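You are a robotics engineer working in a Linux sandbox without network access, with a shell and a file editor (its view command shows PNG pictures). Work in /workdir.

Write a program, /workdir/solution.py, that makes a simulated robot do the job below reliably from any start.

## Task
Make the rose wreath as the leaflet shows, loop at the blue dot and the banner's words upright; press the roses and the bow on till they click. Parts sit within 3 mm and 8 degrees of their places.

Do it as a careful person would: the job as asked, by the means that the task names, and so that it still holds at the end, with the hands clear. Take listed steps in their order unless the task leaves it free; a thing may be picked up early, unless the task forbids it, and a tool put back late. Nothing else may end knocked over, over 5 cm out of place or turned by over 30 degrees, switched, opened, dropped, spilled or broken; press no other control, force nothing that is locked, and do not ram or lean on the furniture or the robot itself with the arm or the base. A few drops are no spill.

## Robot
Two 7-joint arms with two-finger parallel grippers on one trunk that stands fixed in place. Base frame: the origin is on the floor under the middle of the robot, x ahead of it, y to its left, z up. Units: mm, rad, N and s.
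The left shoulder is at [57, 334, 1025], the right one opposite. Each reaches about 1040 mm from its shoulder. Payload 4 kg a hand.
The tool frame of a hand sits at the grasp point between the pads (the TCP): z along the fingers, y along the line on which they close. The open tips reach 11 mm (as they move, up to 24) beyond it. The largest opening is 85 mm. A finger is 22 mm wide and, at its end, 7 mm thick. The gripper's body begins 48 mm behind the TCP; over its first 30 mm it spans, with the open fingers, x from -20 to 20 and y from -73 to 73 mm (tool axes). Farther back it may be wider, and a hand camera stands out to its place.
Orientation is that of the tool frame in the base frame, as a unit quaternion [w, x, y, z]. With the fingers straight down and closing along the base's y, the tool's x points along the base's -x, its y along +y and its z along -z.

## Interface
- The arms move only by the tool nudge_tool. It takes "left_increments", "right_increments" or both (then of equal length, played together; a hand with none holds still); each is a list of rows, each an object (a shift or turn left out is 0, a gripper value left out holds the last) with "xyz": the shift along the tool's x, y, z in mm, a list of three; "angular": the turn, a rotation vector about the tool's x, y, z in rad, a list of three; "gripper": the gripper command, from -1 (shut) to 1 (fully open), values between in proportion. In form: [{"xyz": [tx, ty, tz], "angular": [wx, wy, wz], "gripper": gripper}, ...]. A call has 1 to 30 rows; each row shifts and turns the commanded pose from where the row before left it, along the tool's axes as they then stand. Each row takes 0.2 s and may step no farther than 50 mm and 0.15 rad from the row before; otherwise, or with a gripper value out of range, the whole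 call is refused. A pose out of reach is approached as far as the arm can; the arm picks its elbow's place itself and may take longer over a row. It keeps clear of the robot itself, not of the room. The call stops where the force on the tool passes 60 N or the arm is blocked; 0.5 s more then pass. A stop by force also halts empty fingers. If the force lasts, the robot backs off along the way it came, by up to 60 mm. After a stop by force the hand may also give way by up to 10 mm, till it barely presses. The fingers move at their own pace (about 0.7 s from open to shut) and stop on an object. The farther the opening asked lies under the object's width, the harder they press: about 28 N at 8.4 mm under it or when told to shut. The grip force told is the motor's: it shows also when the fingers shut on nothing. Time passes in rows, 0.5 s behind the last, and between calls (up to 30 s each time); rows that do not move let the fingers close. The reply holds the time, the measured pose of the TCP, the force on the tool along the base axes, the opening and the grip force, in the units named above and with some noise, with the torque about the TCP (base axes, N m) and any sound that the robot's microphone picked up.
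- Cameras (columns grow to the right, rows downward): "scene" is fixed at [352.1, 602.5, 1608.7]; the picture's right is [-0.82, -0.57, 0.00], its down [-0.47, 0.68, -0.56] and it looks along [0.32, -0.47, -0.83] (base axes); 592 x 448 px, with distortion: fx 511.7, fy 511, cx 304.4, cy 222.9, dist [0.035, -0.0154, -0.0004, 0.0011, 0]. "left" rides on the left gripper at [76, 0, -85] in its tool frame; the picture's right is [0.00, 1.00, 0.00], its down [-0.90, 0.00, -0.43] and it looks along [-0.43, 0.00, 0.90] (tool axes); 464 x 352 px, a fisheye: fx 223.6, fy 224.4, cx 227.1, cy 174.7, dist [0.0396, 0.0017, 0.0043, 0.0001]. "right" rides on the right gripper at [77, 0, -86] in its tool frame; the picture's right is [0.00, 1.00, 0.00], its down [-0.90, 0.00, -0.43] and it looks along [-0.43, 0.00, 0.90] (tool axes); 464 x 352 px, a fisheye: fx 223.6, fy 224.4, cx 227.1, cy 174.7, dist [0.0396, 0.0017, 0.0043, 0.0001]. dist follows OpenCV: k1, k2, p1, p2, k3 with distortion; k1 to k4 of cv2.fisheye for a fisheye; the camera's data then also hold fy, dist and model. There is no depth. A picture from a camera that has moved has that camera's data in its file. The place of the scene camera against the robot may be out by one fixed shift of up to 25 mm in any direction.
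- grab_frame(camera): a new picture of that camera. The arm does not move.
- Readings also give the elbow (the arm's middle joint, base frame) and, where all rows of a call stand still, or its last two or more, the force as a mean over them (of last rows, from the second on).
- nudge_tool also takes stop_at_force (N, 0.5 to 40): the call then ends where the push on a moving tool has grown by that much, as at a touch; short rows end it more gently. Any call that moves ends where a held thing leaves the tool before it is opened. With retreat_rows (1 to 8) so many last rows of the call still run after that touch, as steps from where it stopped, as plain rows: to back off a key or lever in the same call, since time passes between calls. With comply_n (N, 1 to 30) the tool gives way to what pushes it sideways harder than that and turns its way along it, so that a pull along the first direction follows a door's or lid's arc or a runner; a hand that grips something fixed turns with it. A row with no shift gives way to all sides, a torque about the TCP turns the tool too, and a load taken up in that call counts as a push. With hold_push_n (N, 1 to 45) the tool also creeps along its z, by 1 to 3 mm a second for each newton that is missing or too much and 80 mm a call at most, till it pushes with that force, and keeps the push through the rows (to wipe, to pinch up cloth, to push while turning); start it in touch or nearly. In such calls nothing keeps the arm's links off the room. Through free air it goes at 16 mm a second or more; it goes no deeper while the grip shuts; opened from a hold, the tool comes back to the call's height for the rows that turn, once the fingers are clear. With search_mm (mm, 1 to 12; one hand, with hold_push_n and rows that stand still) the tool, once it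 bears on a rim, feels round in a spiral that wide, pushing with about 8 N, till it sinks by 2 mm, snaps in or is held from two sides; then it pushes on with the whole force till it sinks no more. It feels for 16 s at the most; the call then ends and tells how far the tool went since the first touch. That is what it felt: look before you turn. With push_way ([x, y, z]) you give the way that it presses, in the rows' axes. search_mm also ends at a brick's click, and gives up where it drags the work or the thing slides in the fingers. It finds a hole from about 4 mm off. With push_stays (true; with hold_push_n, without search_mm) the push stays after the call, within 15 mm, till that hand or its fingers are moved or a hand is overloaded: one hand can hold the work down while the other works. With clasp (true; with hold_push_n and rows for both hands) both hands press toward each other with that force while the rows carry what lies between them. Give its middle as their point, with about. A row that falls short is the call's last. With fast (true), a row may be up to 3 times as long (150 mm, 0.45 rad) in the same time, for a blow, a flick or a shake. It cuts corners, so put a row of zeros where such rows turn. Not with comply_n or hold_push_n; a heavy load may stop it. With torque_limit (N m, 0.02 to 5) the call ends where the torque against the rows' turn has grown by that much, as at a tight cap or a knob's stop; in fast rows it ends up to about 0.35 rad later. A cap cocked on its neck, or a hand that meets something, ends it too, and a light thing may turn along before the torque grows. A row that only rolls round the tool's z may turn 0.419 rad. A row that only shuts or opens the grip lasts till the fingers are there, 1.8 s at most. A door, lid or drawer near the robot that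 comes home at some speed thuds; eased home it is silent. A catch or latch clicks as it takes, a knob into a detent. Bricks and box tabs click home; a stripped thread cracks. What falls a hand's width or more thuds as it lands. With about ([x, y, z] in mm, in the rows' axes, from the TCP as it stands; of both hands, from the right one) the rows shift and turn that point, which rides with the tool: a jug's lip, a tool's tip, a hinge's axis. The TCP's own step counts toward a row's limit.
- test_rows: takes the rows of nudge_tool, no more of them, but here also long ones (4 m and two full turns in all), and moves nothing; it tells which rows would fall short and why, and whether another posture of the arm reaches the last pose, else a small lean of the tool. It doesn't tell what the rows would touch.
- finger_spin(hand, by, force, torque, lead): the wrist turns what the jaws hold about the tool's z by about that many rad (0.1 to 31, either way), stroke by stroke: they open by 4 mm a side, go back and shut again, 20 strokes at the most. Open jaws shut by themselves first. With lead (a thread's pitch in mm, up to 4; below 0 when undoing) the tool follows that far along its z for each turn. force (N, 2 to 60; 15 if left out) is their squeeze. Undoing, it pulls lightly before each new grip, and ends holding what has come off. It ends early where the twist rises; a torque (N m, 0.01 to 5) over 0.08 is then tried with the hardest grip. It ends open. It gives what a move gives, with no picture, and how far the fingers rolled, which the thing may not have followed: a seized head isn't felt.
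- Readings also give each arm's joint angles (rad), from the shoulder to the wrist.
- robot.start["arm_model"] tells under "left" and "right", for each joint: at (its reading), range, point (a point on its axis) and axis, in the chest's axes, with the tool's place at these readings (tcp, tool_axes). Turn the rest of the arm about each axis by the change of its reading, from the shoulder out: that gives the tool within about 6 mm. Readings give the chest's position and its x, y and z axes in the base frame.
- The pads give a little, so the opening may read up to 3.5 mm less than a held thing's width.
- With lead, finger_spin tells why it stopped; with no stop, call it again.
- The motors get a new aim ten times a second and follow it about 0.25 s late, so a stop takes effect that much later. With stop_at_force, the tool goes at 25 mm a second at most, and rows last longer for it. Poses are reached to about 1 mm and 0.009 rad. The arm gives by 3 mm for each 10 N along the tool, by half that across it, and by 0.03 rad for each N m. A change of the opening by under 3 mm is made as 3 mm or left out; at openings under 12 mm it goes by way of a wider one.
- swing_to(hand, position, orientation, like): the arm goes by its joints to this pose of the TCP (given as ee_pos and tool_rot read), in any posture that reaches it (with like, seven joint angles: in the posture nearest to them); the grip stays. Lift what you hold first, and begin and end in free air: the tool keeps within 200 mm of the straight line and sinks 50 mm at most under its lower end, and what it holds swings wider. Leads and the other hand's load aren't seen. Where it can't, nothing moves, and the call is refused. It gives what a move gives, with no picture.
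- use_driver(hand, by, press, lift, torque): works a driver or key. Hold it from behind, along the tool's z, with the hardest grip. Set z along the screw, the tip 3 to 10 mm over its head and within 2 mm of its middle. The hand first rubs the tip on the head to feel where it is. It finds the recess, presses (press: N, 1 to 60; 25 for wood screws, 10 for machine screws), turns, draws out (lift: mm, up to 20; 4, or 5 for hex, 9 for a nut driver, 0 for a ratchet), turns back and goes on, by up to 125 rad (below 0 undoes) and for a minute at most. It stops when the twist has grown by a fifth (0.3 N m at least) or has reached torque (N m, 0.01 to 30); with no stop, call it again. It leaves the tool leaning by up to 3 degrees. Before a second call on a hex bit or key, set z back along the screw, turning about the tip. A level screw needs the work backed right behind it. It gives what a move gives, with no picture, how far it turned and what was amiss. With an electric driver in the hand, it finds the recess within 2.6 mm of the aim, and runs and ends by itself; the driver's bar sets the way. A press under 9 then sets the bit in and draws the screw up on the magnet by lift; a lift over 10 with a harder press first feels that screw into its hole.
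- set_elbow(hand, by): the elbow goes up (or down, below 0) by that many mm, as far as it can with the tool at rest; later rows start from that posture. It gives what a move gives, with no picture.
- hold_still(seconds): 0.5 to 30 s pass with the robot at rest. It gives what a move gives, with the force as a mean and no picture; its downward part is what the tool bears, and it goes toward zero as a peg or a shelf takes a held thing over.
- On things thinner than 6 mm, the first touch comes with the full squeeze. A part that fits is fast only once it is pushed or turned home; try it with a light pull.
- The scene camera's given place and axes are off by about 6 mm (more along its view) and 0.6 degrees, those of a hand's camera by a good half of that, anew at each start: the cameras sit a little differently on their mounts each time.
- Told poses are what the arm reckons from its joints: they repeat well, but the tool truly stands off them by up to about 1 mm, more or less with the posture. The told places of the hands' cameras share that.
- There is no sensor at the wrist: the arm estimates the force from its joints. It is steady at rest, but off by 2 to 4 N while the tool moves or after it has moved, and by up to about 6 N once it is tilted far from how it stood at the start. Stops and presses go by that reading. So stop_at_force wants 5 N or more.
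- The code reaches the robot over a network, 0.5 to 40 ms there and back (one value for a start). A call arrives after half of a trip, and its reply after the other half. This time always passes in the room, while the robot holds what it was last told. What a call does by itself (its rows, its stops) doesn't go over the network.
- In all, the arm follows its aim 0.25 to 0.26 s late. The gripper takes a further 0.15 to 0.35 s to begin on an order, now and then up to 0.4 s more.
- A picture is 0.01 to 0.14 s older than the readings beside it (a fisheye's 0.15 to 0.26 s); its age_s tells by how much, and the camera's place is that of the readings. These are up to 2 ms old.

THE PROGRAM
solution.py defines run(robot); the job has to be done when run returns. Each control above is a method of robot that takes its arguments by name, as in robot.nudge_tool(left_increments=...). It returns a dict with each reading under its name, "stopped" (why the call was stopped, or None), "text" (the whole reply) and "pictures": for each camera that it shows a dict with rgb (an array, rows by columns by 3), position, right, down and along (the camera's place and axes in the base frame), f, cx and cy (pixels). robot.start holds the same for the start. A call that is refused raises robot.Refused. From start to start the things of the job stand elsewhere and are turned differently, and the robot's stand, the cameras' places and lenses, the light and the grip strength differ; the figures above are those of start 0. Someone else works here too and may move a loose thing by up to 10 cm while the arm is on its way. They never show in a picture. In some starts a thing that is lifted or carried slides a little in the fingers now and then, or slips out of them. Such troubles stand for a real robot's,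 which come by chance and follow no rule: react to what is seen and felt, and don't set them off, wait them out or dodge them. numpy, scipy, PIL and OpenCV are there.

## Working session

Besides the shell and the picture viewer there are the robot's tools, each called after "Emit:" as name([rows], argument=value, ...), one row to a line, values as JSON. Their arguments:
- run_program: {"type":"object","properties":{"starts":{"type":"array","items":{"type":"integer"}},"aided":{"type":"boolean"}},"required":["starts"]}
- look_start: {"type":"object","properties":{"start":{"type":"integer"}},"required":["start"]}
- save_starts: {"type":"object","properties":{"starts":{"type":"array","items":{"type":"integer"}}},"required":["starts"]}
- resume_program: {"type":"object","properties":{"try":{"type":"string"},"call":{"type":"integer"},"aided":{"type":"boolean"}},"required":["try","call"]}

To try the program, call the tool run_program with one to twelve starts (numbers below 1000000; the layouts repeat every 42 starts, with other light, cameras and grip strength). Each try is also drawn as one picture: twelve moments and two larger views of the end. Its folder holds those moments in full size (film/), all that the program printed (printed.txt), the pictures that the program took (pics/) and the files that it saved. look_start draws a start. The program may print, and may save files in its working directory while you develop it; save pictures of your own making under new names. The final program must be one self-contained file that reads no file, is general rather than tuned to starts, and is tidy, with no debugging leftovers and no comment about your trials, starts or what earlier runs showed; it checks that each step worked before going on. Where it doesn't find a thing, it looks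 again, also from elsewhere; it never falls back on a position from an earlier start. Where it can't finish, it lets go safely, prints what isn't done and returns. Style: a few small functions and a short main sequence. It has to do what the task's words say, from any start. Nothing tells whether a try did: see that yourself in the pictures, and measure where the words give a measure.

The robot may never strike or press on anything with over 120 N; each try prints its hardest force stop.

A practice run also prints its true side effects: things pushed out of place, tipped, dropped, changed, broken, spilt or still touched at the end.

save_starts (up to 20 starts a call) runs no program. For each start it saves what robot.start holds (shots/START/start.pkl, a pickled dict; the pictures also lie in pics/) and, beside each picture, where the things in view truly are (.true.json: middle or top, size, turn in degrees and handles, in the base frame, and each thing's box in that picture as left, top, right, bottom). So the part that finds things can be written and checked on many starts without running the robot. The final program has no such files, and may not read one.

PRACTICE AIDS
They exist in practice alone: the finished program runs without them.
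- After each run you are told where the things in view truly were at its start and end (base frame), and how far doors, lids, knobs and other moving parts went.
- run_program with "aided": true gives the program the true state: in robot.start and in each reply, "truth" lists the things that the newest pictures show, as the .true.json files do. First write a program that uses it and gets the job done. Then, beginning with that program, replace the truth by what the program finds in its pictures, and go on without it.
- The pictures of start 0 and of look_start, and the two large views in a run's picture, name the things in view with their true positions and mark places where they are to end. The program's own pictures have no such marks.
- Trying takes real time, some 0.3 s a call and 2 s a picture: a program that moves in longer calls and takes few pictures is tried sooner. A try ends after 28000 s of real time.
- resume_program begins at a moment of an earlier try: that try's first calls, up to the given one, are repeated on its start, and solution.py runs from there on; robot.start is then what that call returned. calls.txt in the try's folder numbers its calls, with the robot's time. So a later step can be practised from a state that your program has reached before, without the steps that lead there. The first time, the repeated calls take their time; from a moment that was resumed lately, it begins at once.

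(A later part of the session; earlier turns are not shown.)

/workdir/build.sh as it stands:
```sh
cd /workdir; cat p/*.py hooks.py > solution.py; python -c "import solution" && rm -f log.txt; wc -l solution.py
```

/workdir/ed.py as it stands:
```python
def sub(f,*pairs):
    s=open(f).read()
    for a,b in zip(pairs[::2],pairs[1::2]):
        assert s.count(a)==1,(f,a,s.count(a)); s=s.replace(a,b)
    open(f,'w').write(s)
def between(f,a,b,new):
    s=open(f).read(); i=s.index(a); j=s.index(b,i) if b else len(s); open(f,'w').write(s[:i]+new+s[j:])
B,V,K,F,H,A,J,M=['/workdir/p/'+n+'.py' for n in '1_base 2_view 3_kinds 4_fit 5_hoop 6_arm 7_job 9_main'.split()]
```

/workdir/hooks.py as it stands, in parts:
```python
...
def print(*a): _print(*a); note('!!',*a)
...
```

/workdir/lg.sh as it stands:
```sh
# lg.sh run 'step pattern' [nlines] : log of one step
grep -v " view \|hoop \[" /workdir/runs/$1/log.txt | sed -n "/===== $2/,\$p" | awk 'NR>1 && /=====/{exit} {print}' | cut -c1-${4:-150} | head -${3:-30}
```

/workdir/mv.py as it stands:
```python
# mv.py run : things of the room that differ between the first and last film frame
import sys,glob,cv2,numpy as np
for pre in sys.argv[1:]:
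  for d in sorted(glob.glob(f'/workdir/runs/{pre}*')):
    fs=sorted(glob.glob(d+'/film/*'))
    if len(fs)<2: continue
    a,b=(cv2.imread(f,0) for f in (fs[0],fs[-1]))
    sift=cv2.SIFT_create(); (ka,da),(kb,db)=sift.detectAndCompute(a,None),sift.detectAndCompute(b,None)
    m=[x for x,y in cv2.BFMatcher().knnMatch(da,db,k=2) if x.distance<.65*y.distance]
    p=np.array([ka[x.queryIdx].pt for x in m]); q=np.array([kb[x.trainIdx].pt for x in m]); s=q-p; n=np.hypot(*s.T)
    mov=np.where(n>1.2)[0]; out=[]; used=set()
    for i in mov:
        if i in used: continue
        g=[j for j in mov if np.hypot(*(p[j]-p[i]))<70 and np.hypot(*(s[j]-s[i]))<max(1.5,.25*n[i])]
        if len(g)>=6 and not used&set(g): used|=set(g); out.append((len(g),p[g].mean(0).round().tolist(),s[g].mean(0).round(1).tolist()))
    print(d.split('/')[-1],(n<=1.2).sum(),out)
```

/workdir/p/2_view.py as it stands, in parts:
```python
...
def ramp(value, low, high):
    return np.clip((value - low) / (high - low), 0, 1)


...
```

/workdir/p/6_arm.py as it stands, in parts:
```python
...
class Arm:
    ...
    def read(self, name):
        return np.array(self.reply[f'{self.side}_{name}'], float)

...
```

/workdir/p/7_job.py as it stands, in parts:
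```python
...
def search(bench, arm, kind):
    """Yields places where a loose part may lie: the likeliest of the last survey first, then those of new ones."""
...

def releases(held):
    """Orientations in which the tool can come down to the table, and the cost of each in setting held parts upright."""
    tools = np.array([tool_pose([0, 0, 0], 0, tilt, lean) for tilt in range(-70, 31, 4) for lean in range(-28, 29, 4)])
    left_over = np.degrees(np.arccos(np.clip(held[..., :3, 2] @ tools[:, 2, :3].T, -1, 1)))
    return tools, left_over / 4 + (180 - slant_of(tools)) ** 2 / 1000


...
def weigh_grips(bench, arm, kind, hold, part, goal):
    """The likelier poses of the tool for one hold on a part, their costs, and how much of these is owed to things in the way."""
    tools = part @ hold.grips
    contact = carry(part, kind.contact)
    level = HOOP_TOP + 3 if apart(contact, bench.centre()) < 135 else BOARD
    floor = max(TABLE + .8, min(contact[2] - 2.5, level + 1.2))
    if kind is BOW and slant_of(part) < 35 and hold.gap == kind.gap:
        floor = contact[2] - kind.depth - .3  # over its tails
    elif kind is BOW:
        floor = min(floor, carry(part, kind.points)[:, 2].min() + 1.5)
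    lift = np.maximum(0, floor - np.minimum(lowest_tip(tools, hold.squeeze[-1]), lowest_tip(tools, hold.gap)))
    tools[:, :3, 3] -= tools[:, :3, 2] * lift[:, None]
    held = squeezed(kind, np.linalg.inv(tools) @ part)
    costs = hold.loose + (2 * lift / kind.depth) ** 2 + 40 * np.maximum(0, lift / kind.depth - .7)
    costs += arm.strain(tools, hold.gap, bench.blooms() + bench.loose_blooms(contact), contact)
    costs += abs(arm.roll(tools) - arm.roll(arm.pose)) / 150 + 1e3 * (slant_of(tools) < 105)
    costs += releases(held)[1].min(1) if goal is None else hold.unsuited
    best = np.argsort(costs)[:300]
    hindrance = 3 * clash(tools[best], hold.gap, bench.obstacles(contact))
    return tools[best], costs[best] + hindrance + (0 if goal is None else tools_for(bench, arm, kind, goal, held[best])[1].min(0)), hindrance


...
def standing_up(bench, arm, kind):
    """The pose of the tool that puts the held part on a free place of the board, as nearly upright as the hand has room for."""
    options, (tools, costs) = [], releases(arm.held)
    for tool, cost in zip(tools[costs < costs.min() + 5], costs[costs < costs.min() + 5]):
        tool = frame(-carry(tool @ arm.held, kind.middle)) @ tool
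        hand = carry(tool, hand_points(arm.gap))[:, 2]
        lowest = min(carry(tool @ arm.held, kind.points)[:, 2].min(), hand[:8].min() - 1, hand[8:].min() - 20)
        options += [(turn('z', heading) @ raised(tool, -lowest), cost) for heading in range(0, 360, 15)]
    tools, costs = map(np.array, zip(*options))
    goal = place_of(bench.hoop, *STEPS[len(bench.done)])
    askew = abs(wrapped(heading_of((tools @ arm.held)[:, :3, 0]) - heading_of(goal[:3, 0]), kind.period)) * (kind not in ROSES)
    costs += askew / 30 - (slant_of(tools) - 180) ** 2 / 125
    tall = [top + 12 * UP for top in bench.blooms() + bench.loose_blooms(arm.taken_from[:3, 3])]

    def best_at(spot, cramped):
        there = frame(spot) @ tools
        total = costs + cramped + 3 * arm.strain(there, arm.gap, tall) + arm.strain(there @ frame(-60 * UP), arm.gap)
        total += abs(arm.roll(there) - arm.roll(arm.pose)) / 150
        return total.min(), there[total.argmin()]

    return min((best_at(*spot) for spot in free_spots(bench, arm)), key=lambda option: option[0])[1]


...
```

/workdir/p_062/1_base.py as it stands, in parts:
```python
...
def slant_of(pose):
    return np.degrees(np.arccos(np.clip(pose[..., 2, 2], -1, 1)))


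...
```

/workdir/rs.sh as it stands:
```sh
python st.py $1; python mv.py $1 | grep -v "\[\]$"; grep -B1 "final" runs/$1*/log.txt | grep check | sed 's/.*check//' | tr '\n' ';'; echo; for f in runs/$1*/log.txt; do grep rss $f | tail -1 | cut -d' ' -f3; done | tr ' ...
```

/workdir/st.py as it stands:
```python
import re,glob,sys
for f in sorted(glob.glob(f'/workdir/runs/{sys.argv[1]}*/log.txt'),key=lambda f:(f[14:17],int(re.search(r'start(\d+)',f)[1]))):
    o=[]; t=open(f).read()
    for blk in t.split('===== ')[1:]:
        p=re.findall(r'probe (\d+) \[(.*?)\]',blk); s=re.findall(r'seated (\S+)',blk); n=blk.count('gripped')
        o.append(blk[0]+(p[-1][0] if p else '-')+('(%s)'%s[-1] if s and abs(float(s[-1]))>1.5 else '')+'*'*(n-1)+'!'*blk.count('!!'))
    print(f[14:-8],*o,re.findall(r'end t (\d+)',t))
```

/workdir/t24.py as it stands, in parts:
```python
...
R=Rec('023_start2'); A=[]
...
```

```bash
cd /workdir && cat > t62.py <<'E'
import glob,re,numpy as np
from scipy.spatial.transform import Rotation as R
rows=[]
for f in sorted(glob.glob('runs/0[4-7]*/log.txt')):
    L=open(f).read().split('\n'); kind=None
    for i,l in enumerate(L):
        if '=====' in l: kind=' '.join(l.split()[2:4])
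        if 'set down' in l and kind and ('rose' in kind or 'bow' in kind):
            m=re.search(r'<(.*?)\|(.*?)> \[(.*?)\]',l)
            e=[float(x) for x in m.group(2).split()]; sl=np.degrees(np.arccos(R.from_euler('ZYX',e,degrees=True).as_matrix()[2,2]))
            a=[float(x) for x in m.group(3).split()]
            nxt=[x for x in L[i+1:i+60] if ' plan ' in x or ' poor ' in x]
            ev=[x for x in L[i+1:i+3] if 'event' in x]
            if not nxt: continue
            m=re.search(r'<(.*?)\|(.*?)>',nxt[0]); e=[float(x) for x in m.group(2).split()]; s2=np.degrees(np.arccos(R.from_euler('ZYX',e,degrees=True).as_matrix()[2,2]))
            print(f[5:18],kind[:10].ljust(10),l.split()[0],'part slant %3.0f'%sl,'tool',a,'-> %3.0f'%s2, ev[0].split('event')[1][:18] if ev else '')
E
python t62.py | sort -k7,7n | tail -120 | cut -c1-120 | awk 'NR%1==0' | grep rose
```

```text
065_start313/ red rose   c507 part slant   0 tool [-225.0, -35.4, -35.4] ->   3 
066_start301/ red rose   c551 part slant   0 tool [-45.0, -21.2, -21.2] ->   4 
066_start304/ red rose   c541 part slant   0 tool [-225.0, -35.4, -35.4] ->   3 
066_start306/ pink rose  c368 part slant   0 tool [-240.0, -43.3, -25.0] ->   1 
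066_start306/ pink rose  c438 part slant   0 tool [-135.0, 35.4, -35.4] ->   3 
066_start335/ red rose   c573 part slant   0 tool [-240.0, -43.3, -25.0] ->   3 
067_start295/ red rose   c558 part slant   0 tool [-75.0, -29.0, -7.8] ->   5  stopped in row 10
067_start304/ red rose   c534 part slant   0 tool [-225.0, -35.4, -35.4] ->   2 
067_start332/ white rose c380 part slant   0 tool [-90.0, -30.0, 0.0] ->   2 
070_start304/ red rose   c556 part slant   0 tool [-225.0, -35.4, -35.4] ->   2 
070_start306/ pink rose  c511 part slant   0 tool [-135.0, 35.4, -35.4] ->   4 
070_start306/ white rose c351 part slant   0 tool [-240.0, -43.3, -25.0] ->   2 
070_start308/ red rose   c561 part slant   0 tool [-255.0, -48.3, -12.9] ->   2 
043_start11/l red rose   c624 part slant   1 tool [-90.0, 34.0, -0.0] ->   2 
044_start57/l pink rose  c492 part slant   1 tool [-195.0, -8.8, -32.8] ->   1 
055_start6/lo red rose   c801 part slant   1 tool [-135.0, 38.2, -38.2] ->   3 
061_start253/ red rose   c545 part slant   1 tool [-45.0, -18.4, -18.4] ->   4 
061_start263/ pink rose  c491 part slant   1 tool [-75.0, 32.8, 8.8] ->   2 
061_start266/ red rose   c519 part slant   1 tool [-240.0, -46.8, -27.0] ->   3 
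065_start322/ pink rose  c418 part slant   1 tool [-120.0, 29.4, -17.0] ->   3 
070_start306/ pink rose  c449 part slant   1 tool [-240.0, -46.8, -27.0] ->   1 
044_start111/ pink rose  c1517 part slant   2 tool [-45.0, -1.4, -1.4] ->   1 
044_start111/ pink rose  c1564 part slant   2 tool [-75.0, -1.9, -0.5] ->   1 
044_start111/ pink rose  c1614 part slant   2 tool [-195.0, 0.5, 1.9] ->   1 
044_start111/ pink rose  c1662 part slant   2 tool [-225.0, -1.4, -1.4] ->   1 
044_start111/ pink rose  c1712 part slant   2 tool [-270.0, 2.0, -0.0] ->   1 
044_start111/ pink rose  c1788 part slant   2 tool [-60.0, -1.7, -1.0] ->   3 
061_start267/ pink rose  c469 part slant   2 tool [-105.0, 1.9, -0.5] ->   2 
065_start263/ pink rose  c408 part slant   2 tool [-120.0, 50.2, -29.0] ->   6 
065_start300/ white rose c348 part slant   2 tool [-120.0, 50.2, -29.0] ->   2 
066_start300/ white rose c351 part slant   2 tool [-120.0, 50.2, -29.0] ->   3 
067_start300/ white rose c381 part slant   2 tool [-120.0, 50.2, -29.0] ->   0 
043_start12/l pink rose  c410 part slant   3 tool [-120.0, 53.7, -31.0] ->   1 
061_start253/ pink rose  c393 part slant   3 tool [-75.0, 59.9, 16.0] ->   1 
070_start305/ pink rose  c447 part slant   3 tool [-226.9, -38.5, -32.1] ->   1 
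062_start263/ pink rose  c392 part slant   4 tool [-222.4, -43.0, -50.1] ->   2 
065_start307/ white rose c401 part slant   4 tool [-90.0, 66.0, -0.0] ->   2 
067_start295/ pink rose  c369 part slant   4 tool [-90.0, 66.0, -0.0] ->   3 
043_start11/l pink rose  c480 part slant   5 tool [-105.0, 67.6, -18.1] ->   2  stopped in row 10
045_start33/l pink rose  c549 part slant   5 tool [-195.0, 7.8, 29.0] ->   1 
055_start2/lo red rose   c698 part slant   5 tool [-120.0, -26.0, 15.0] ->   4 
055_start6/lo pink rose  c568 part slant   5 tool [-225.0, -49.5, -49.5] ->   1 
061_start263/ pink rose  c466 part slant   5 tool [-241.9, -45.5, -21.0] ->  57 
065_start296/ white rose c324 part slant   7 tool [-90.0, 58.0, -0.0] ->   2 
066_start305/ pink rose  c422 part slant   8 tool [-229.4, -47.4, -34.0] ->   1 
059_start247/ pink rose  c442 part slant  10 tool [-240.0, 26.0, 15.0] ->   3 
059_start247/ red rose   c618 part slant  10 tool [-165.0, -7.8, 29.0] ->   6 
067_start300/ pink rose  c471 part slant  12 tool [-225.0, -41.0, -41.0] ->   2 
058_start13/l white rose c32 part slant  14 tool [-90.0, 66.0, -0.0] ->   2 
056_start13/l white rose c32 part slant  15 tool [-225.0, -49.5, -49.5] ->   1  None thud, thud 
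065_start327/ pink rose  c453 part slant  15 tool [-195.0, 7.8, 29.0] ->   2 
066_start300/ pink rose  c442 part slant  17 tool [-225.0, -41.0, -41.0] ->   2 
059_start234/ pink rose  c396 part slant  18 tool [-145.2, 39.2, -48.4] ->   3 
044_start57/l pink rose  c668 part slant  20 tool [-195.0, 7.8, 29.0] ->   0  None None OOR rig
057_start13/l white rose c32 part slant  29 tool [-213.4, -48.9, -48.6] ->  63 
045_start33/l pink rose  c436 part slant  30 tool [-195.0, 7.8, 29.0] ->  58 
059_start247/ pink rose  c420 part slant  30 tool [-195.0, 7.8, 29.0] ->  56 
059_start247/ red rose   c590 part slant  30 tool [-180.0, 0.0, 30.0] ->  54 
055_start2/lo red rose   c652 part slant  35 tool [-150.0, -15.0, 26.0] ->  57 
065_start327/ pink rose  c427 part slant  35 tool [-195.0, 7.8, 29.0] ->  56 
059_start249/ red rose   c545 part slant  40 tool [-120.0, -26.0, 15.0] ->  56 
062_start279/ red rose   c515 part slant  40 tool [-165.0, -7.8, 29.0] ->  55 
044_start57/l pink rose  c466 part slant  75 tool [-227.8, -53.1, -45.7] ->  57  stopped in row 11
```

```bash
cd /workdir && cp -r p p_070 && cat > e1.py <<'E'
from ed import *
sub(J,'''def releases(held):
    """Orientations in which the tool can come down to the table, and the cost of each in setting held parts upright."""''','''def releases(kind, held):
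    """Orientations in which the tool can come down to the table, and the cost of each in setting held parts upright."""''',
'''    return tools, left_over / 4 + (180 - slant_of(tools)) ** 2 / 1000''','''    topples = ramp(left_over, 8, 20) * (kind in ROSES)
    return tools, left_over / 4 + 4 * topples + (180 - slant_of(tools)) ** 2 / 1000''',
'releases(held)[1].min(1)','releases(kind, held)[1].min(1)',
'releases(arm.held)','releases(kind, arm.held)')
E
python e1.py && sh build.sh
```

```text
1685 solution.py
```

Emit:
run_program(starts=[305,315,316,317,318,319,321,323])

```text
start 305: the program ran to its end; ended at 997 s after 689 calls; force stops 0; side effects: none; picture: runs/071_start305/film.png
truly, at the start (base frame, mm): wreath hoop middle [587.0, 11.0, 765.0], turned -95.0 degrees; greeting banner middle [646.0, 297.0, 769.0], turned -91.0 degrees; hanging loop middle [550.0, 210.0, 769.0], turned 179.0 degrees; leaf pair middle [438.0, 393.0, 768.0], turned -91.0 degrees; leaf pair middle [436.0, 301.0, 768.0], turned -91.0 degrees; leaf pair middle [434.0, 209.0, 768.0], turned -91.0 degrees; leaf pair middle [496.0, 392.0, 768.0], turned -91.0 degrees; leaf pair middle [494.0, 300.0, 768.0], turned -91.0 degrees; leaf pair middle [492.0, 208.0, 768.0], turned -91.0 degrees; leaf pair middle [554.0, 391.0, 768.0], turned -91.0 degrees; leaf pair middle [552.0, 299.0, 768.0], turned -91.0 degrees; wreath rose middle [547.0, -365.0, 774.0], turned 9.0 degrees; wreath rose middle [400.0, -197.0, 774.0], turned -63.0 degrees; wreath rose middle [639.0, -300.0, 774.0], turned -92.0 degrees; wreath rose middle [400.0, -431.0, 774.0], turned 90.0 degrees; wreath rose middle [529.0, -453.0, 765.0], turned -116.0 degrees
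truly, at the end (base frame, mm): wreath hoop middle [588.0, 11.0, 765.0], turned -95.0 degrees; greeting banner middle [604.0, 9.0, 761.0], turned -95.0 degrees; hanging loop middle [699.0, 0.0, 765.0], turned -95.0 degrees; leaf pair middle [498.0, -13.0, 767.0], turned -144.0 degrees; leaf pair middle [534.0, -65.0, 767.0], turned -105.0 degrees; leaf pair middle [653.0, -56.0, 767.0], turned -24.0 degrees; leaf pair middle [596.0, -83.0, 767.0], turned -64.0 degrees; leaf pair middle [504.0, 50.0, 767.0], turned -5.0 degrees; leaf pair middle [664.0, 64.0, 767.0], turned 55.0 degrees; leaf pair middle [549.0, 95.0, 767.0], turned -46.0 degrees; wreath rose middle [664.0, 64.0, 789.0], turned 39.0 degrees; wreath rose middle [612.0, 100.0, 789.0], turned -121.0 degrees; wreath rose middle [549.0, 95.0, 789.0], turned -53.0 degrees; wreath rose middle [595.0, -82.0, 789.0], turned 130.0 degrees; wreath rose middle [498.0, -13.0, 789.0], turned -24.0 degrees; wreath rose middle [534.0, -66.0, 789.0], turned 3.0 degrees
Peg 0: the right arm was stopped: stopped in row 6 (right hand): the held thing left the tool; the commanded pose is now the measured one.

start 315: the program ran to its end; ended at 773 s after 570 calls; force stops 0; side effects: none; picture: runs/071_start315/film.png
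truly, at the start (base frame, mm): wreath hoop middle [695.0, -32.0, 765.0], turned -92.0 degrees; greeting banner middle [786.0, 259.0, 769.0], turned -87.0 degrees; hanging loop middle [698.0, 165.0, 769.0], turned -177.0 degrees; leaf pair middle [571.0, 338.0, 768.0], turned -87.0 degrees; leaf pair middle [577.0, 246.0, 768.0], turned -87.0 degrees; leaf pair middle [582.0, 155.0, 768.0], turned -87.0 degrees; leaf pair middle [629.0, 342.0, 768.0], turned -87.0 degrees; leaf pair middle [634.0, 250.0, 768.0], turned -87.0 degrees; leaf pair middle [640.0, 158.0, 768.0], turned -87.0 degrees; leaf pair middle [687.0, 345.0, 768.0], turned -87.0 degrees; leaf pair middle [692.0, 253.0, 768.0], turned -87.0 degrees; wreath rose middle [721.0, -355.0, 774.0], turned -142.0 degrees; wreath rose middle [616.0, -223.0, 774.0], turned -103.0 degrees; wreath rose middle [800.0, -335.0, 774.0], turned -91.0 degrees; wreath rose middle [585.0, -416.0, 774.0], turned -89.0 degrees; wreath rose middle [697.0, -453.0, 774.0], turned -72.0 degrees
truly, at the end (base frame, mm): wreath hoop middle [623.0, -27.0, 765.0], turned -91.0 degrees; greeting banner middle [640.0, -26.0, 761.0], turned -91.0 degrees; hanging loop middle [734.0, -29.0, 765.0], turned -91.0 degrees; leaf pair middle [535.0, -56.0, 767.0], turned -141.0 degrees; leaf pair middle [693.0, -88.0, 767.0], turned -21.0 degrees; leaf pair middle [536.0, 8.0, 767.0], turned 179.0 degrees; leaf pair middle [696.0, 31.0, 767.0], turned -122.0 degrees; leaf pair middle [642.0, 65.0, 767.0], turned -82.0 degrees; leaf pair middle [578.0, 56.0, 767.0], turned -41.0 degrees; leaf pair middle [637.0, -118.0, 767.0], turned -61.0 degrees; leaf pair middle [574.0, -105.0, 767.0], turned -101.0 degrees; wreath rose middle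 [696.0, 31.0, 789.0], turned -98.0 degrees; wreath rose middle [641.0, 65.0, 789.0], turned -75.0 degrees; wreath rose middle [578.0, 55.0, 789.0], turned -49.0 degrees; wreath rose middle [536.0, 7.0, 789.0], turned -118.0 degrees; wreath rose middle [535.0, -56.0, 789.0], turned -30.0 degrees

start 316: the program ran to its end; ended at 988 s after 680 calls; force stops 0; side effects: none; picture: runs/071_start316/film.png
truly, at the start (base frame, mm): wreath hoop middle [541.0, 70.0, 765.0], turned -89.0 degrees; greeting banner middle [650.0, 357.0, 769.0], turned -89.0 degrees; hanging loop middle [558.0, 266.0, 769.0], turned -179.0 degrees; leaf pair middle [438.0, 445.0, 768.0], turned -89.0 degrees; leaf pair middle [440.0, 353.0, 768.0], turned -89.0 degrees; leaf pair middle [442.0, 261.0, 768.0], turned -89.0 degrees; leaf pair middle [496.0, 446.0, 768.0], turned -89.0 degrees; leaf pair middle [498.0, 354.0, 768.0], turned -89.0 degrees; leaf pair middle [500.0, 262.0, 768.0], turned -89.0 degrees; leaf pair middle [554.0, 447.0, 768.0], turned -89.0 degrees; leaf pair middle [556.0, 355.0, 768.0], turned -89.0 degrees; wreath rose middle [511.0, -251.0, 774.0], turned -140.0 degrees; wreath rose middle [479.0, -106.0, 774.0], turned -87.0 degrees; wreath rose middle [661.0, -225.0, 774.0], turned -34.0 degrees; wreath rose middle [400.0, -313.0, 774.0], turned -110.0 degrees; wreath rose middle [550.0, -372.0, 774.0], turned 39.0 degrees
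truly, at the end (base frame, mm): wreath hoop middle [540.0, 74.0, 765.0], turned -88.0 degrees; greeting banner middle [556.0, 75.0, 761.0], turned -88.0 degrees; hanging loop middle [652.0, 77.0, 765.0], turned -89.0 degrees; leaf pair middle [491.0, 154.0, 767.0], turned -38.0 degrees; leaf pair middle [497.0, -7.0, 767.0], turned -98.0 degrees; leaf pair middle [613.0, 17.0, 767.0], turned -18.0 degrees; leaf pair middle [454.0, 40.0, 767.0], turned -138.0 degrees; leaf pair middle [559.0, -17.0, 767.0], turned -58.0 degrees; leaf pair middle [610.0, 136.0, 767.0], turned 64.0 degrees; leaf pair middle [452.0, 104.0, 767.0], turned -178.0 degrees; wreath rose middle [610.0, 136.0, 789.0], turned 131.0 degrees; wreath rose middle [454.0, 40.0, 789.0], turned -70.0 degrees; wreath rose middle [491.0, 153.0, 789.0], turned 9.0 degrees; wreath rose middle [452.0, 103.0, 789.0], turned -156.0 degrees; wreath rose middle [554.0, 166.0, 789.0], turned 82.0 degrees; wreath rose middle [496.0, -8.0, 789.0], turned -32.0 degrees
Peg 1: the left arm was stopped: stopped in row 5 (left hand): the held thing left the tool; the commanded pose is now the measured one.

start 317: the program ran to its end; ended at 764 s after 576 calls; force stops 0; side effects: none; picture: runs/071_start317/film.png
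truly, at the start (base frame, mm): wreath hoop middle [581.0, -32.0, 765.0], turned -88.0 degrees; greeting banner middle [685.0, 255.0, 769.0], turned -90.0 degrees; hanging loop middle [591.0, 166.0, 769.0], turned 180.0 degrees; leaf pair middle [475.0, 347.0, 768.0], turned -90.0 degrees; leaf pair middle [475.0, 255.0, 768.0], turned -90.0 degrees; leaf pair middle [475.0, 163.0, 768.0], turned -90.0 degrees; leaf pair middle [533.0, 347.0, 768.0], turned -90.0 degrees; leaf pair middle [533.0, 255.0, 768.0], turned -90.0 degrees; leaf pair middle [533.0, 163.0, 768.0], turned -90.0 degrees; leaf pair middle [591.0, 347.0, 768.0], turned -90.0 degrees; leaf pair middle [591.0, 255.0, 768.0], turned -90.0 degrees; wreath rose middle [591.0, -361.0, 774.0], turned -143.0 degrees; wreath rose middle [477.0, -285.0, 774.0], turned -166.0 degrees; wreath rose middle [693.0, -351.0, 774.0], turned -94.0 degrees; wreath rose middle [514.0, -449.0, 774.0], turned -70.0 degrees; wreath rose middle [592.0, -434.0, 774.0], turned -94.0 degrees
truly, at the end (base frame, mm): wreath hoop middle [583.0, -30.0, 765.0], turned -88.0 degrees; greeting banner middle [599.0, -29.0, 761.0], turned -88.0 degrees; hanging loop middle [694.0, -26.0, 765.0], turned -88.0 degrees; leaf pair middle [539.0, -111.0, 767.0], turned -98.0 degrees; leaf pair middle [603.0, -120.0, 767.0], turned -58.0 degrees; leaf pair middle [656.0, -87.0, 767.0], turned -18.0 degrees; leaf pair middle [534.0, 50.0, 767.0], turned -38.0 degrees; leaf pair middle [653.0, 32.0, 767.0], turned -119.0 degrees; leaf pair middle [596.0, 63.0, 767.0], turned -78.0 degrees; leaf pair middle [495.0, 0.0, 767.0], turned -178.0 degrees; leaf pair middle [497.0, -64.0, 767.0], turned -138.0 degrees; wreath rose middle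 [652.0, 32.0, 789.0], turned -108.0 degrees; wreath rose middle [596.0, 62.0, 789.0], turned -144.0 degrees; wreath rose middle [656.0, -87.0, 789.0], turned -69.0 degrees; wreath rose middle [602.0, -121.0, 789.0], turned -23.0 degrees; wreath rose middle [497.0, -64.0, 789.0], turned -56.0 degrees

start 318: the program ran to its end; ended at 1101 s after 742 calls; force stops 0; side effects: none; picture: runs/071_start318/film.png
truly, at the start (base frame, mm): wreath hoop middle [735.0, -73.0, 765.0], turned -90.0 degrees; greeting banner middle [792.0, 211.0, 769.0], turned -88.0 degrees; hanging loop middle [701.0, 119.0, 769.0], turned -178.0 degrees; leaf pair middle [580.0, 297.0, 768.0], turned -88.0 degrees; leaf pair middle [582.0, 205.0, 768.0], turned -88.0 degrees; leaf pair middle [585.0, 113.0, 768.0], turned -88.0 degrees; leaf pair middle [638.0, 299.0, 768.0], turned -88.0 degrees; leaf pair middle [640.0, 207.0, 768.0], turned -88.0 degrees; leaf pair middle [643.0, 115.0, 768.0], turned -88.0 degrees; leaf pair middle [696.0, 300.0, 768.0], turned -88.0 degrees; leaf pair middle [698.0, 208.0, 768.0], turned -88.0 degrees; wreath rose middle [715.0, -424.0, 774.0], turned 29.0 degrees; wreath rose middle [563.0, -258.0, 774.0], turned -128.0 degrees; wreath rose middle [842.0, -397.0, 774.0], turned 3.0 degrees; wreath rose middle [559.0, -457.0, 774.0], turned 176.0 degrees; wreath rose middle [700.0, -555.0, 765.0], turned 29.0 degrees
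truly, at the end (base frame, mm): wreath hoop middle [606.0, -72.0, 765.0], turned -91.0 degrees; greeting banner middle [622.0, -72.0, 761.0], turned -90.0 degrees; hanging loop middle [717.0, -76.0, 765.0], turned -97.0 degrees; leaf pair middle [677.0, -132.0, 767.0], turned -21.0 degrees; leaf pair middle [621.0, -164.0, 767.0], turned 119.0 degrees; leaf pair middle [559.0, -152.0, 767.0], turned -100.0 degrees; leaf pair middle [624.0, 19.0, 767.0], turned 100.0 degrees; leaf pair middle [678.0, -14.0, 767.0], turned 59.0 degrees; leaf pair middle [519.0, -104.0, 767.0], turned -140.0 degrees; leaf pair middle [519.0, -39.0, 767.0], turned -180.0 degrees; leaf pair middle [561.0, 9.0, 767.0], turned -40.0 degrees; wreath rose middle [678.0, -13.0, 789.0], turned -2.0 degrees; wreath rose middle [623.0, 19.0, 789.0], turned -103.0 degrees; wreath rose middle [677.0, -133.0, 789.0], turned 28.0 degrees; wreath rose middle [622.0, -164.0, 789.0], turned -126.0 degrees; wreath rose middle [519.0, -103.0, 789.0], turned -121.0 degrees
Peg 0: the loop does not sit right.
Peg 7: the left arm was stopped: stopped in row 6 (left hand): the held thing left the tool; the commanded pose is now the measured one.

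start 319: the program ran to its end; ended at 932 s after 685 calls; force stops 0; side effects: none; picture: runs/071_start319/film.png
truly, at the start (base frame, mm): wreath hoop middle [617.0, -132.0, 765.0], turned 5.0 degrees; greeting banner middle [735.0, 155.0, 769.0], turned -90.0 degrees; hanging loop middle [641.0, 66.0, 769.0], turned 180.0 degrees; leaf pair middle [525.0, 247.0, 768.0], turned -90.0 degrees; leaf pair middle [525.0, 155.0, 768.0], turned -90.0 degrees; leaf pair middle [525.0, 63.0, 768.0], turned -90.0 degrees; leaf pair middle [583.0, 247.0, 768.0], turned -90.0 degrees; leaf pair middle [583.0, 155.0, 768.0], turned -90.0 degrees; leaf pair middle [583.0, 63.0, 768.0], turned -90.0 degrees; leaf pair middle [641.0, 247.0, 768.0], turned -90.0 degrees; leaf pair middle [641.0, 155.0, 768.0], turned -90.0 degrees; wreath rose middle [646.0, -421.0, 774.0], turned 107.0 degrees; wreath rose middle [555.0, -299.0, 774.0], turned -4.0 degrees; wreath rose middle [715.0, -437.0, 774.0], turned 108.0 degrees; wreath rose middle [499.0, -589.0, 768.0], turned -109.0 degrees; wreath rose middle [624.0, -491.0, 774.0], turned 98.0 degrees
truly, at the end (base frame, mm): wreath hoop middle [561.0, -132.0, 765.0], turned 4.0 degrees; greeting banner middle [560.0, -116.0, 761.0], turned 4.0 degrees; hanging loop middle [551.0, -21.0, 765.0], turned 12.0 degrees; leaf pair middle [652.0, -110.0, 767.0], turned 34.0 degrees; leaf pair middle [645.0, -173.0, 767.0], turned 174.0 degrees; leaf pair middle [616.0, -57.0, 767.0], turned -105.0 degrees; leaf pair middle [600.0, -216.0, 767.0], turned -45.0 degrees; leaf pair middle [537.0, -221.0, 767.0], turned -86.0 degrees; leaf pair middle [469.0, -123.0, 767.0], turned -166.0 degrees; leaf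 pair middle [496.0, -65.0, 767.0], turned -25.0 degrees; leaf pair middle [485.0, -184.0, 767.0], turned -125.0 degrees; wreath rose middle [497.0, -65.0, 789.0], turned 150.0 degrees; wreath rose middle [600.0, -217.0, 789.0], turned -29.0 degrees; wreath rose middle [485.0, -184.0, 789.0], turned 155.0 degrees; wreath rose middle [652.0, -109.0, 789.0], turned -67.0 degrees; wreath rose middle [469.0, -123.0, 789.0], turned 119.0 degrees

start 321: the program ran to its end; ended at 962 s after 669 calls; force stops 0; side effects: none; picture: runs/071_start321/film.png
truly, at the start (base frame, mm): wreath hoop middle [693.0, -92.0, 765.0], turned -90.0 degrees; greeting banner middle [723.0, 196.0, 769.0], turned -91.0 degrees; hanging loop middle [627.0, 110.0, 769.0], turned 179.0 degrees; leaf pair middle [515.0, 293.0, 768.0], turned -91.0 degrees; leaf pair middle [513.0, 201.0, 768.0], turned -91.0 degrees; leaf pair middle [511.0, 109.0, 768.0], turned -91.0 degrees; leaf pair middle [573.0, 292.0, 768.0], turned -91.0 degrees; leaf pair middle [571.0, 200.0, 768.0], turned -91.0 degrees; leaf pair middle [569.0, 108.0, 768.0], turned -91.0 degrees; leaf pair middle [631.0, 291.0, 768.0], turned -91.0 degrees; leaf pair middle [629.0, 199.0, 768.0], turned -91.0 degrees; wreath rose middle [642.0, -415.0, 774.0], turned 22.0 degrees; wreath rose middle [510.0, -278.0, 774.0], turned 118.0 degrees; wreath rose middle [705.0, -343.0, 774.0], turned -92.0 degrees; wreath rose middle [468.0, -502.0, 765.0], turned 153.0 degrees; wreath rose middle [665.0, -489.0, 774.0], turned 165.0 degrees
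truly, at the end (base frame, mm): wreath hoop middle [591.0, -89.0, 765.0], turned -89.0 degrees; greeting banner middle [607.0, -88.0, 761.0], turned -89.0 degrees; hanging loop middle [702.0, -87.0, 765.0], turned -89.0 degrees; leaf pair middle [664.0, -147.0, 767.0], turned -18.0 degrees; leaf pair middle [605.0, 3.0, 767.0], turned -79.0 degrees; leaf pair middle [542.0, -9.0, 767.0], turned -38.0 degrees; leaf pair middle [661.0, -28.0, 767.0], turned -119.0 degrees; leaf pair middle [609.0, -180.0, 767.0], turned -58.0 degrees; leaf pair middle [546.0, -170.0, 767.0], turned -98.0 degrees; leaf pair middle [504.0, -123.0, 767.0], turned -138.0 degrees; leaf pair middle [502.0, -59.0, 767.0], turned -179.0 degrees; wreath rose middle [661.0, -28.0, 789.0], turned 50.0 degrees; wreath rose middle [504.0, -123.0, 789.0], turned 143.0 degrees; wreath rose middle [543.0, -10.0, 789.0], turned -62.0 degrees; wreath rose middle [609.0, -180.0, 789.0], turned -124.0 degrees; wreath rose middle [605.0, 3.0, 789.0], turned -143.0 degrees

start 323: the program ran to its end; ended at 1535 s after 961 calls; force stops 0; side effects: none; picture: runs/071_start323/film.png
truly, at the start (base frame, mm): wreath hoop middle [636.0, -77.0, 765.0], turned -94.0 degrees; greeting banner middle [732.0, 209.0, 769.0], turned -88.0 degrees; hanging loop middle [641.0, 117.0, 769.0], turned -178.0 degrees; leaf pair middle [520.0, 295.0, 768.0], turned -88.0 degrees; leaf pair middle [522.0, 203.0, 768.0], turned -88.0 degrees; leaf pair middle [525.0, 111.0, 768.0], turned -88.0 degrees; leaf pair middle [578.0, 297.0, 768.0], turned -88.0 degrees; leaf pair middle [580.0, 205.0, 768.0], turned -88.0 degrees; leaf pair middle [583.0, 113.0, 768.0], turned -88.0 degrees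; leaf pair middle [636.0, 298.0, 768.0], turned -88.0 degrees; leaf pair middle [638.0, 206.0, 768.0], turned -88.0 degrees; wreath rose middle [627.0, -364.0, 774.0], turned 125.0 degrees; wreath rose middle [487.0, -298.0, 768.0], turned 47.0 degrees; wreath rose middle [725.0, -416.0, 774.0], turned 103.0 degrees; wreath rose middle [578.0, -459.0, 774.0], turned 11.0 degrees; wreath rose middle [675.0, -491.0, 774.0], turned -79.0 degrees
truly, at the end (base frame, mm): wreath hoop middle [603.0, -77.0, 765.0], turned -94.0 degrees; greeting banner middle [620.0, -77.0, 761.0], turned -94.0 degrees; hanging loop middle [714.0, -85.0, 765.0], turned -94.0 degrees; leaf pair middle [563.0, 8.0, 767.0], turned -44.0 degrees; leaf pair middle [551.0, -154.0, 767.0], turned -104.0 degrees; leaf pair middle [519.0, -39.0, 767.0], turned 176.0 degrees; leaf pair middle [514.0, -102.0, 767.0], turned -144.0 degrees; leaf pair middle [669.0, -142.0, 767.0], turned -23.0 degrees; leaf pair middle [613.0, -169.0, 767.0], turned -64.0 degrees; leaf pair middle [626.0, 14.0, 767.0], turned -84.0 degrees; leaf pair middle [678.0, -23.0, 767.0], turned -124.0 degrees; wreath rose middle [678.0, -22.0, 789.0], turned 156.0 degrees; wreath rose middle [513.0, -102.0, 789.0], turned 66.0 degrees; wreath rose middle [563.0, 7.0, 789.0], turned 146.0 degrees; wreath rose middle [518.0, -39.0, 789.0], turned -16.0 degrees; wreath rose middle [626.0, 13.0, 789.0], turned -36.0 degrees
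Peg 0: the bow could not be taken the right way round.
Peg 0: the bow could not be taken the right way round.
```

```bash
cd /workdir && sh rs.sh 071; sh lg.sh 071_start319 'loop 0' 40; sh lg.sh 071_start318 'loop 0' 60
```

```text
071_start305 b0 l0 l2 l0 l0 l0 l0 l0 l0 l0 w0 w0 p0 p0* y0 y0 r0 r0 b0***! ['997']
071_start315 b0 l0 l0 l3 l0 l0 l0 l0 l0 l0 w0 w0 p0 p0 y0 y0 r0 r0 b0 ['773']
071_start316 b0 l0 l0**! l0 l0 l0 l0 l0 l0 l1 w0 w0 p0 p0 y0 y0 r0 r0 b4 ['987']
071_start317 b0 l0 l3 l0 l0 l0 l0 l0 l0 l0 w0 w0 p0 p0 y0 y0 r0 r0 b0 ['763']
071_start318 b0 l0! l0 l0 l0 l0 l0 l0 l4**! l0 w0 w0 p0 p2* y0 y0 r0 r0 b0(2.01)* ['1100']
071_start319 b0 l10 l0 l0 l0 l0 l0 l0 l0 l1 w15 w0 p0 p0 y0 y0 r0 r0 b0 ['932']
071_start321 b0 l0 l0 l0 l0 l1 l0 l0 l3 l0 w0 w0 p0 p0 y0 y0 r0 r0** b0* ['962']
071_start323 b0 l0 l0 l3 l0 l0 l0 l0 l0 l3 w0 w0 p4 p0 y0 y0 r0 r0 b3***!! ['1535']
 <-0.4 -0.2 1.5|2.0 -0.2 0.0> 0.04; <0.2 0.7 1.5|-0.5 -0.1 -0.1> 0.04; <0.1 0.6 1.5|0.6 -0.2 -0.1> 0.05; <1.3 0.7 1.5|-0.6 0.0 0.2> 0.06; <1.3 0.9 1.5|-1.4 -0.1 -0.0> 0.04; <0.6 -0.1 1.5|0.9 0.1 -0.0> 0.05; <1.7 1.2 1.5|-0.8 -0.1 0.0> 0.05; <0.2 -0.1 1.5|-0.0 0.0 0.2> 0.05;
230 209 209 208 231 209 237 225 c78 ===== loop 0 t 121.00
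c78 rss 156
c81 first <641.2 84.5 763.3|-89.5 -0.3 -0.1> 0.08
c81 plan loop <641.2 84.5 763.3|-89.5 -0.3 -0.1> 0.08 True 11.85 12 0.00 30 [270.0 -20.0 2.9]
c83 plan loop <641.0 84.3 763.1|-89.5 0.0 -0.0> 0.10 True 11.34 12 0.00 30 [269.9 -20.0 2.9]
c86 gripped 15.90 25.60
c90 in hand <0.0 0.8 -0.1|1.5 1.1 0.3> 0.08
c90 peg [0.0 0.8 0.0] 1.84 [1.3 -5.0 16.8]
c93 probe 0 [0.0 0.0 0.0] 2.05 [1.1 0.3 3.0] 25.70
c98 probe 1 [0.1 -1.5 0.0] 1.80 [1.1 0.1 4.0] 25.90
c102 probe 2 [-1.2 -0.8 0.5] 2.11 [-0.5 1.8 3.6] 25.60
c105 probe 3 [-1.3 0.7 0.5] 1.85 [1.8 1.7 4.1] 26.00
c110 probe 4 [-0.1 1.5 -0.0] 2.10 [-0.4 2.0 4.4] 26.00
c113 probe 5 [1.2 0.8 -0.5] 1.72 [2.0 0.8 3.0] 25.20
c118 probe 6 [1.3 -0.7 -0.5] 2.60 [1.5 0.7 3.8] 26.00
c122 probe 7 [0.2 -2.9 0.1] 2.12 [1.0 2.2 4.0] 25.60
c127 probe 8 [-1.2 -2.6 0.6] 2.50 [0.7 0.8 4.3] 26.20
c131 probe 9 [-2.2 -1.6 1.0] 1.94 [2.0 0.2 4.9] 26.30
c135 probe 10 [-2.7 -0.2 1.1] 0.88 [1.1 0.8 1.2] 25.80
c136 seated 0.57 [1.1 0.5 1.0]
c137 in hand <-0.1 0.6 -0.1|0.9 0.0 0.2> 0.27
c137 on peg <2.5 0.2 3.1|0.8 -0.1 0.2>
c140 check <-0.4 0.2 -0.0|4.8 -0.1 0.0> 0.20
c78 ===== loop 0 t 122.00
c78 rss 157
c81 first <700.3 137.8 763.6|-88.2 0.0 0.1> 0.08
c81 plan loop <700.3 137.8 763.6|-88.2 0.0 0.1> 0.08 True 2.06 12 0.00 30 [91.8 -15.0 -0.5]
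c83 plan loop <700.4 137.7 763.9|-88.2 0.0 0.0> 0.08 True 2.05 12 0.00 30 [91.8 -15.0 -0.5]
c88 gripped 16.00 23.60
c91 in hand <0.8 -0.4 -0.2|-0.4 0.3 -0.1> 0.05
c91 peg [0.8 0.0 0.0] 1.73 [-2.9 0.1 17.9]
c96 probe 0 [0.0 0.0 0.0] 0.70 [0.5 -2.6 0.6] 23.10
c97 seated 0.04 [-0.8 -1.6 1.4]
c98 in hand <-1.1 -2.6 -0.1|-5.6 -0.5 -0.4> 0.07
c98 on peg <-1.1 -2.7 1.4|-5.7 -0.5 -0.6>
c102 check <-1.2 -0.4 0.0|-6.1 -0.0 -0.0> 0.05
c102 !! Peg 0: the loop does not sit right.
c109 check <0.1 -1.1 -0.0|-5.0 0.0 -0.0> 0.08
```

```bash
cd /workdir && sh lg.sh 071_start323 'bow 0' 260 150 | grep -v pinch | grep -v tries; sh lg.sh 071_start319 'bow 0' 60 | grep -v pinch
```

```text
c570 ===== bow 0 t 765.50
c570 rss 175
c573 first <834.4 -508.9 750.4|90.2 0.7 -12.6> 0.67
c579 plan bow <836.9 -512.5 777.2|-88.6 2.5 175.3> 0.10 False 89.48 12 0.00 74 [-179.0 2.8 -15.2]
c579 drag [-31.1 31.1 0.0] <847.7 -500.7 802.5|126.6 30.0 180.0>
c583 dragged <828.0 -481.1 793.8|126.5 31.5 179.5> [7.9 -5.4 13.2]
c587 first <808.1 -484.4 751.0|88.8 -0.6 -15.1> 0.57
c593 plan bow <809.0 -487.1 775.3|-89.2 1.9 175.6> 0.09 False 82.56 16 5.96 74 [-179.4 2.1 -15.6]
c593 drag [-38.1 22.0 0.0] <818.3 -486.1 801.0|141.3 20.0 -180.0>
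c597 dragged <780.2 -464.5 787.5|141.4 20.0 179.9> [3.2 0.0 0.9]
c601 first <803.6 -481.1 752.2|88.7 0.4 -16.4> 0.58
c607 plan bow <806.3 -484.7 775.5|-89.4 2.7 175.3> 0.08 False 87.38 20 10.99 74 [-179.8 2.8 -15.3]
c607 drag [-38.1 22.0 0.0] <815.7 -483.5 801.3|126.5 20.0 180.0>
c611 dragged <776.3 -461.8 790.5|126.5 20.1 179.9> [2.0 0.2 0.3]
c615 first <804.7 -479.8 750.1|87.4 0.6 -15.2> 0.59
c621 plan bow <806.2 -483.6 775.1|-89.6 2.6 175.3> 0.09 False 82.40 24 6.28 74 [-180.0 2.6 -15.2]
c621 drag [-42.5 11.4 0.0] <815.6 -482.4 801.0|126.7 20.0 180.0>
c625 dragged <771.4 -474.3 786.6|126.5 19.9 179.9> [2.9 0.0 0.6]
c629 first <802.0 -479.9 749.6|87.7 -0.5 -17.1> 0.59
c635 plan bow <802.3 -482.9 775.9|-90.0 2.4 174.9> 0.09 False 80.57 28 5.81 74 [-180.4 2.4 -14.9]
c635 drag [-42.5 11.4 0.0] <811.7 -481.8 801.7|126.7 20.0 180.0>
c639 dragged <767.4 -474.0 786.8|126.7 20.0 -180.0> [2.7 -1.1 0.4]
c643 first <796.6 -478.7 751.3|87.5 -0.1 -16.4> 0.59
c649 plan bow <798.1 -482.4 775.4|-90.6 2.3 175.3> 0.11 False 82.31 32 6.17 74 [-181.0 2.1 -15.4]
c649 drag [-42.5 11.4 0.0] <807.6 -481.4 801.2|126.7 20.0 180.0>
c653 dragged <763.5 -473.7 785.8|126.9 20.0 -179.9> [3.0 0.3 0.0]
c654 !! Peg 0: the bow could not be taken the right way round.
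c661 check <-0.4 1.4 1.5|2.0 0.1 0.5> 0.94
c661 peg [0.2 0.2 0.0] 0.56 [-2.0 2.6 9.4]
c664 first <792.9 -478.5 751.8|86.8 -0.3 -15.1> 0.58
c670 plan bow <794.5 -482.0 775.5|-91.0 2.3 175.7> 0.10 False 83.44 16 6.16 74 [-181.3 2.0 -15.7]
c670 drag [-42.5 11.4 0.0] <804.0 -481.1 801.3|126.8 20.0 -180.0>
c674 dragged <758.0 -470.7 793.5|126.9 19.9 180.0> [1.7 0.8 0.1]
c678 first <784.0 -478.4 749.5|85.3 0.3 -17.0> 0.59
c684 plan bow <783.9 -481.4 775.8|-92.4 2.8 174.9> 0.10 False 81.17 20 6.66 74 [-182.8 2.1 -15.0]
c684 drag [-38.1 22.0 0.0] <794.6 -482.4 801.7|126.9 15.0 180.0>
c688 dragged <753.7 -458.9 790.8|127.0 15.1 -179.9> [0.5 -0.7 -0.5]
c692 first <779.5 -476.2 751.6|84.4 0.0 -12.9> 0.58
c699 plan bow <780.9 -479.0 774.7|-93.5 1.3 175.3> 0.09 False 82.24 24 6.13 74 [-183.6 1.0 -5.4]
c699 drag [-38.1 22.0 0.0] <791.7 -480.5 800.4|127.0 15.0 -180.0>
c704 dragged <750.9 -457.3 790.4|127.0 15.1 179.9> [1.4 -0.7 0.5]
c708 first <775.5 -473.1 752.6|85.2 -0.5 -13.2> 0.57
c715 plan bow <778.0 -476.8 774.8|-93.0 1.4 175.6> 0.10 False 79.51 28 6.30 74 [-183.0 1.1 -5.7]
c715 drag [-38.1 22.0 0.0] <788.9 -478.2 800.5|127.0 15.0 -180.0>
c720 dragged <747.2 -456.9 795.1|127.0 15.3 -179.9> [0.6 -3.1 3.9]
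c724 first <775.1 -468.5 751.5|85.1 1.0 -13.4> 0.58
c731 plan bow <776.9 -471.7 774.4|-92.3 1.7 175.6> 0.09 False 81.71 32 10.19 74 [-182.5 1.1 -15.6]
c731 drag [-44.0 0.0 0.0] <787.8 -473.0 800.1|127.1 15.0 -180.0>
c736 dragged <740.0 -475.4 790.6|127.2 15.0 180.0> [3.4 0.8 0.9]
c740 first <768.8 -471.2 749.4|84.9 -0.1 -13.6> 0.59
c747 plan bow <769.5 -472.7 774.4|-93.5 1.6 175.7> 0.09 False 76.77 36 6.44 74 [-183.6 1.2 -5.8]
c747 drag [-38.1 22.0 0.0] <780.0 -474.4 800.1|112.2 15.0 180.0>
c752 dragged <741.4 -453.3 800.2|112.0 15.5 179.3> [5.5 -2.7 7.7]
c753 !! Peg 0: the bow could not be taken the right way round.
c760 check <0.4 1.7 1.5|0.2 -0.3 1.0> 0.94
c760 peg [0.8 0.0 0.0] 0.51 [-0.2 1.5 9.4]
c763 first <732.2 -452.7 750.6|81.3 0.5 -7.9> 0.55
c769 plan bow <731.8 -454.2 774.8|-96.9 -0.3 176.8> 0.10 False 56.34 20 14.12 74 [-186.8 -2.3 -16.6]
c769 drag [-42.5 11.4 0.0] <741.9 -455.4 798.9|-37.9 0.0 180.0>
c773 dragged <694.5 -441.8 793.9|-37.7 -0.1 -179.9> [1.8 -0.6 1.7]
c777 first <733.9 -454.1 749.7|83.2 2.0 -5.5> 0.49
c784 plan bow <733.5 -453.4 774.4|-96.7 0.4 176.9> 0.10 False 56.61 24 11.89 74 [-186.8 -0.4 -6.9]
c784 drag [31.1 31.1 0.0] <743.7 -454.5 798.6|-37.7 0.0 180.0>
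c788 dragged <778.9 -422.0 773.8|-37.6 -0.0 179.9> [-4.2 -1.7 8.4]
c792 first <731.0 -453.3 747.5|83.8 1.0 7.2> 0.53
c799 plan bow <732.4 -453.2 775.1|-95.0 0.6 176.9> 0.10 False 52.93 28 9.13 74 [-185.0 0.9 3.0]
c801 plan bow <732.6 -453.4 774.4|-95.1 1.0 177.6> 0.19 False 55.92 28 11.37 74 [-185.1 0.4 -7.6]
c820 gripped 59.50 9.30
c821 set down <549.2 -325.2 790.3|-105.1 24.3 136.6> [-187.6 29.2 27.5]
c828 first <531.5 -310.0 750.9|79.5 -0.6 7.0> 0.49
c835 plan bow <533.0 -310.8 780.3|-100.9 0.2 177.3> 0.08 False 34.33 32 1.66 74 [-190.9 2.6 12.5]
c837 plan bow <533.1 -311.0 779.5|-101.0 0.6 178.1> 0.13 False 32.11 32 0.00 74 [-190.9 4.7 21.4]
c854 gripped 59.50 8.70
c855 set down <581.5 -414.9 788.3|-146.6 -9.1 -87.8> [-229.8 -62.4 -36.8]
c862 first <590.0 -430.3 747.9|-154.7 3.1 6.8> 0.71
c869 plan bow <579.8 -415.9 765.1|-147.9 -0.3 -85.4> 0.14 False 10.96 36 3.28 74 [-237.9 12.9 8.4]
c871 plan bow <579.8 -415.7 765.3|-147.6 -0.4 -85.7> 0.14 False 9.49 36 0.00 74 [-237.7 4.6 3.5]
c887 gripped 59.50 8.60
c888 set down <521.9 -328.3 765.5|-3.7 -1.4 -9.8> [-92.8 69.9 -5.2]
c896 first <521.2 -328.4 757.6|-4.0 0.1 0.6> 0.03
c903 plan bow <521.6 -328.7 757.2|-3.8 -0.4 0.0> 0.04 True 18.92 40 0.00 34 [-183.8 1.3 20.0]
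c905 plan bow <521.4 -328.5 756.1|-3.8 -0.0 -0.1> 0.06 True 18.87 40 0.00 34 [-183.8 1.3 20.0]
c924 gripped 15.50 11.30
c927 in hand <-5.4 0.2 0.6|-0.5 0.4 0.2> 0.05
c927 peg [0.8 0.0 0.0] 0.51 [0.3 -2.6 9.3]
c932 probe 0 [0.0 0.0 0.0] 3.60 [1.3 -0.8 6.9] 12.00
c935 probe 1 [-0.1 -1.5 0.0] 3.89 [1.3 -0.7 6.3] 12.30
c940 probe 2 [-1.3 -0.7 0.4] 3.50 [1.0 -0.8 6.2] 11.70
c944 probe 3 [-1.2 0.8 0.4] 0.32 [3.6 0.7 0.5] 12.00
c945 seated -0.28 [2.9 0.0 1.2]
c946 in hand <-0.6 -0.3 0.3|0.2 -0.1 -0.4> 0.05
c946 on peg <-2.0 -1.2 1.7|0.0 0.0 -0.4>
c950 check <-0.5 -1.0 1.5|0.5 0.3 -0.1> 0.05
c953    event None snap 
c953 press 7 0.20 [-0.7 -1.2 9.7] True
c959 check <0.2 -0.1 1.5|-0.0 0.0 0.2> 0.05
c959 final True
c961 rss 225
c961 end t 1535.20
c642 ===== bow 0 t 871.90
c642 rss 175
c645 first <536.3 -498.1 757.7|107.3 0.9 -0.2> 0.03
c645 plan bow <536.3 -498.1 757.7|107.3 0.9 -0.2> 0.03 True 0.10 12 0.00 34 [-72.7 0.0 0.0]
c647 plan bow <536.4 -498.4 756.0|107.0 0.0 -0.0> 0.05 True 0.00 12 0.00 34 [-73.0 0.0 0.0]
c661 gripped 17.30 10.40
c664 in hand <-1.9 1.7 0.8|-0.3 4.6 7.2> 0.05
c664 peg [0.2 1.0 0.0] 0.55 [2.1 0.4 9.4]
c668 probe 0 [0.0 0.0 0.0] -0.28 [0.5 -0.8 1.4] 10.60
c669 seated 0.42 [0.6 -1.0 0.8]
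c670 in hand <-0.0 -0.4 0.2|-0.3 1.0 -1.2> 0.06
c670 on peg <-0.7 -0.9 2.4|-0.6 1.0 -1.1>
c674 check <-0.4 0.4 1.5|1.3 0.5 0.0> 0.06
c677    event None snap 
c677 press 7 0.50 [-3.2 -3.9 14.9] True
c683 check <0.6 -0.1 1.5|0.9 0.1 -0.0> 0.05
c683 final True
c685 rss 209
c685 end t 932.20
```

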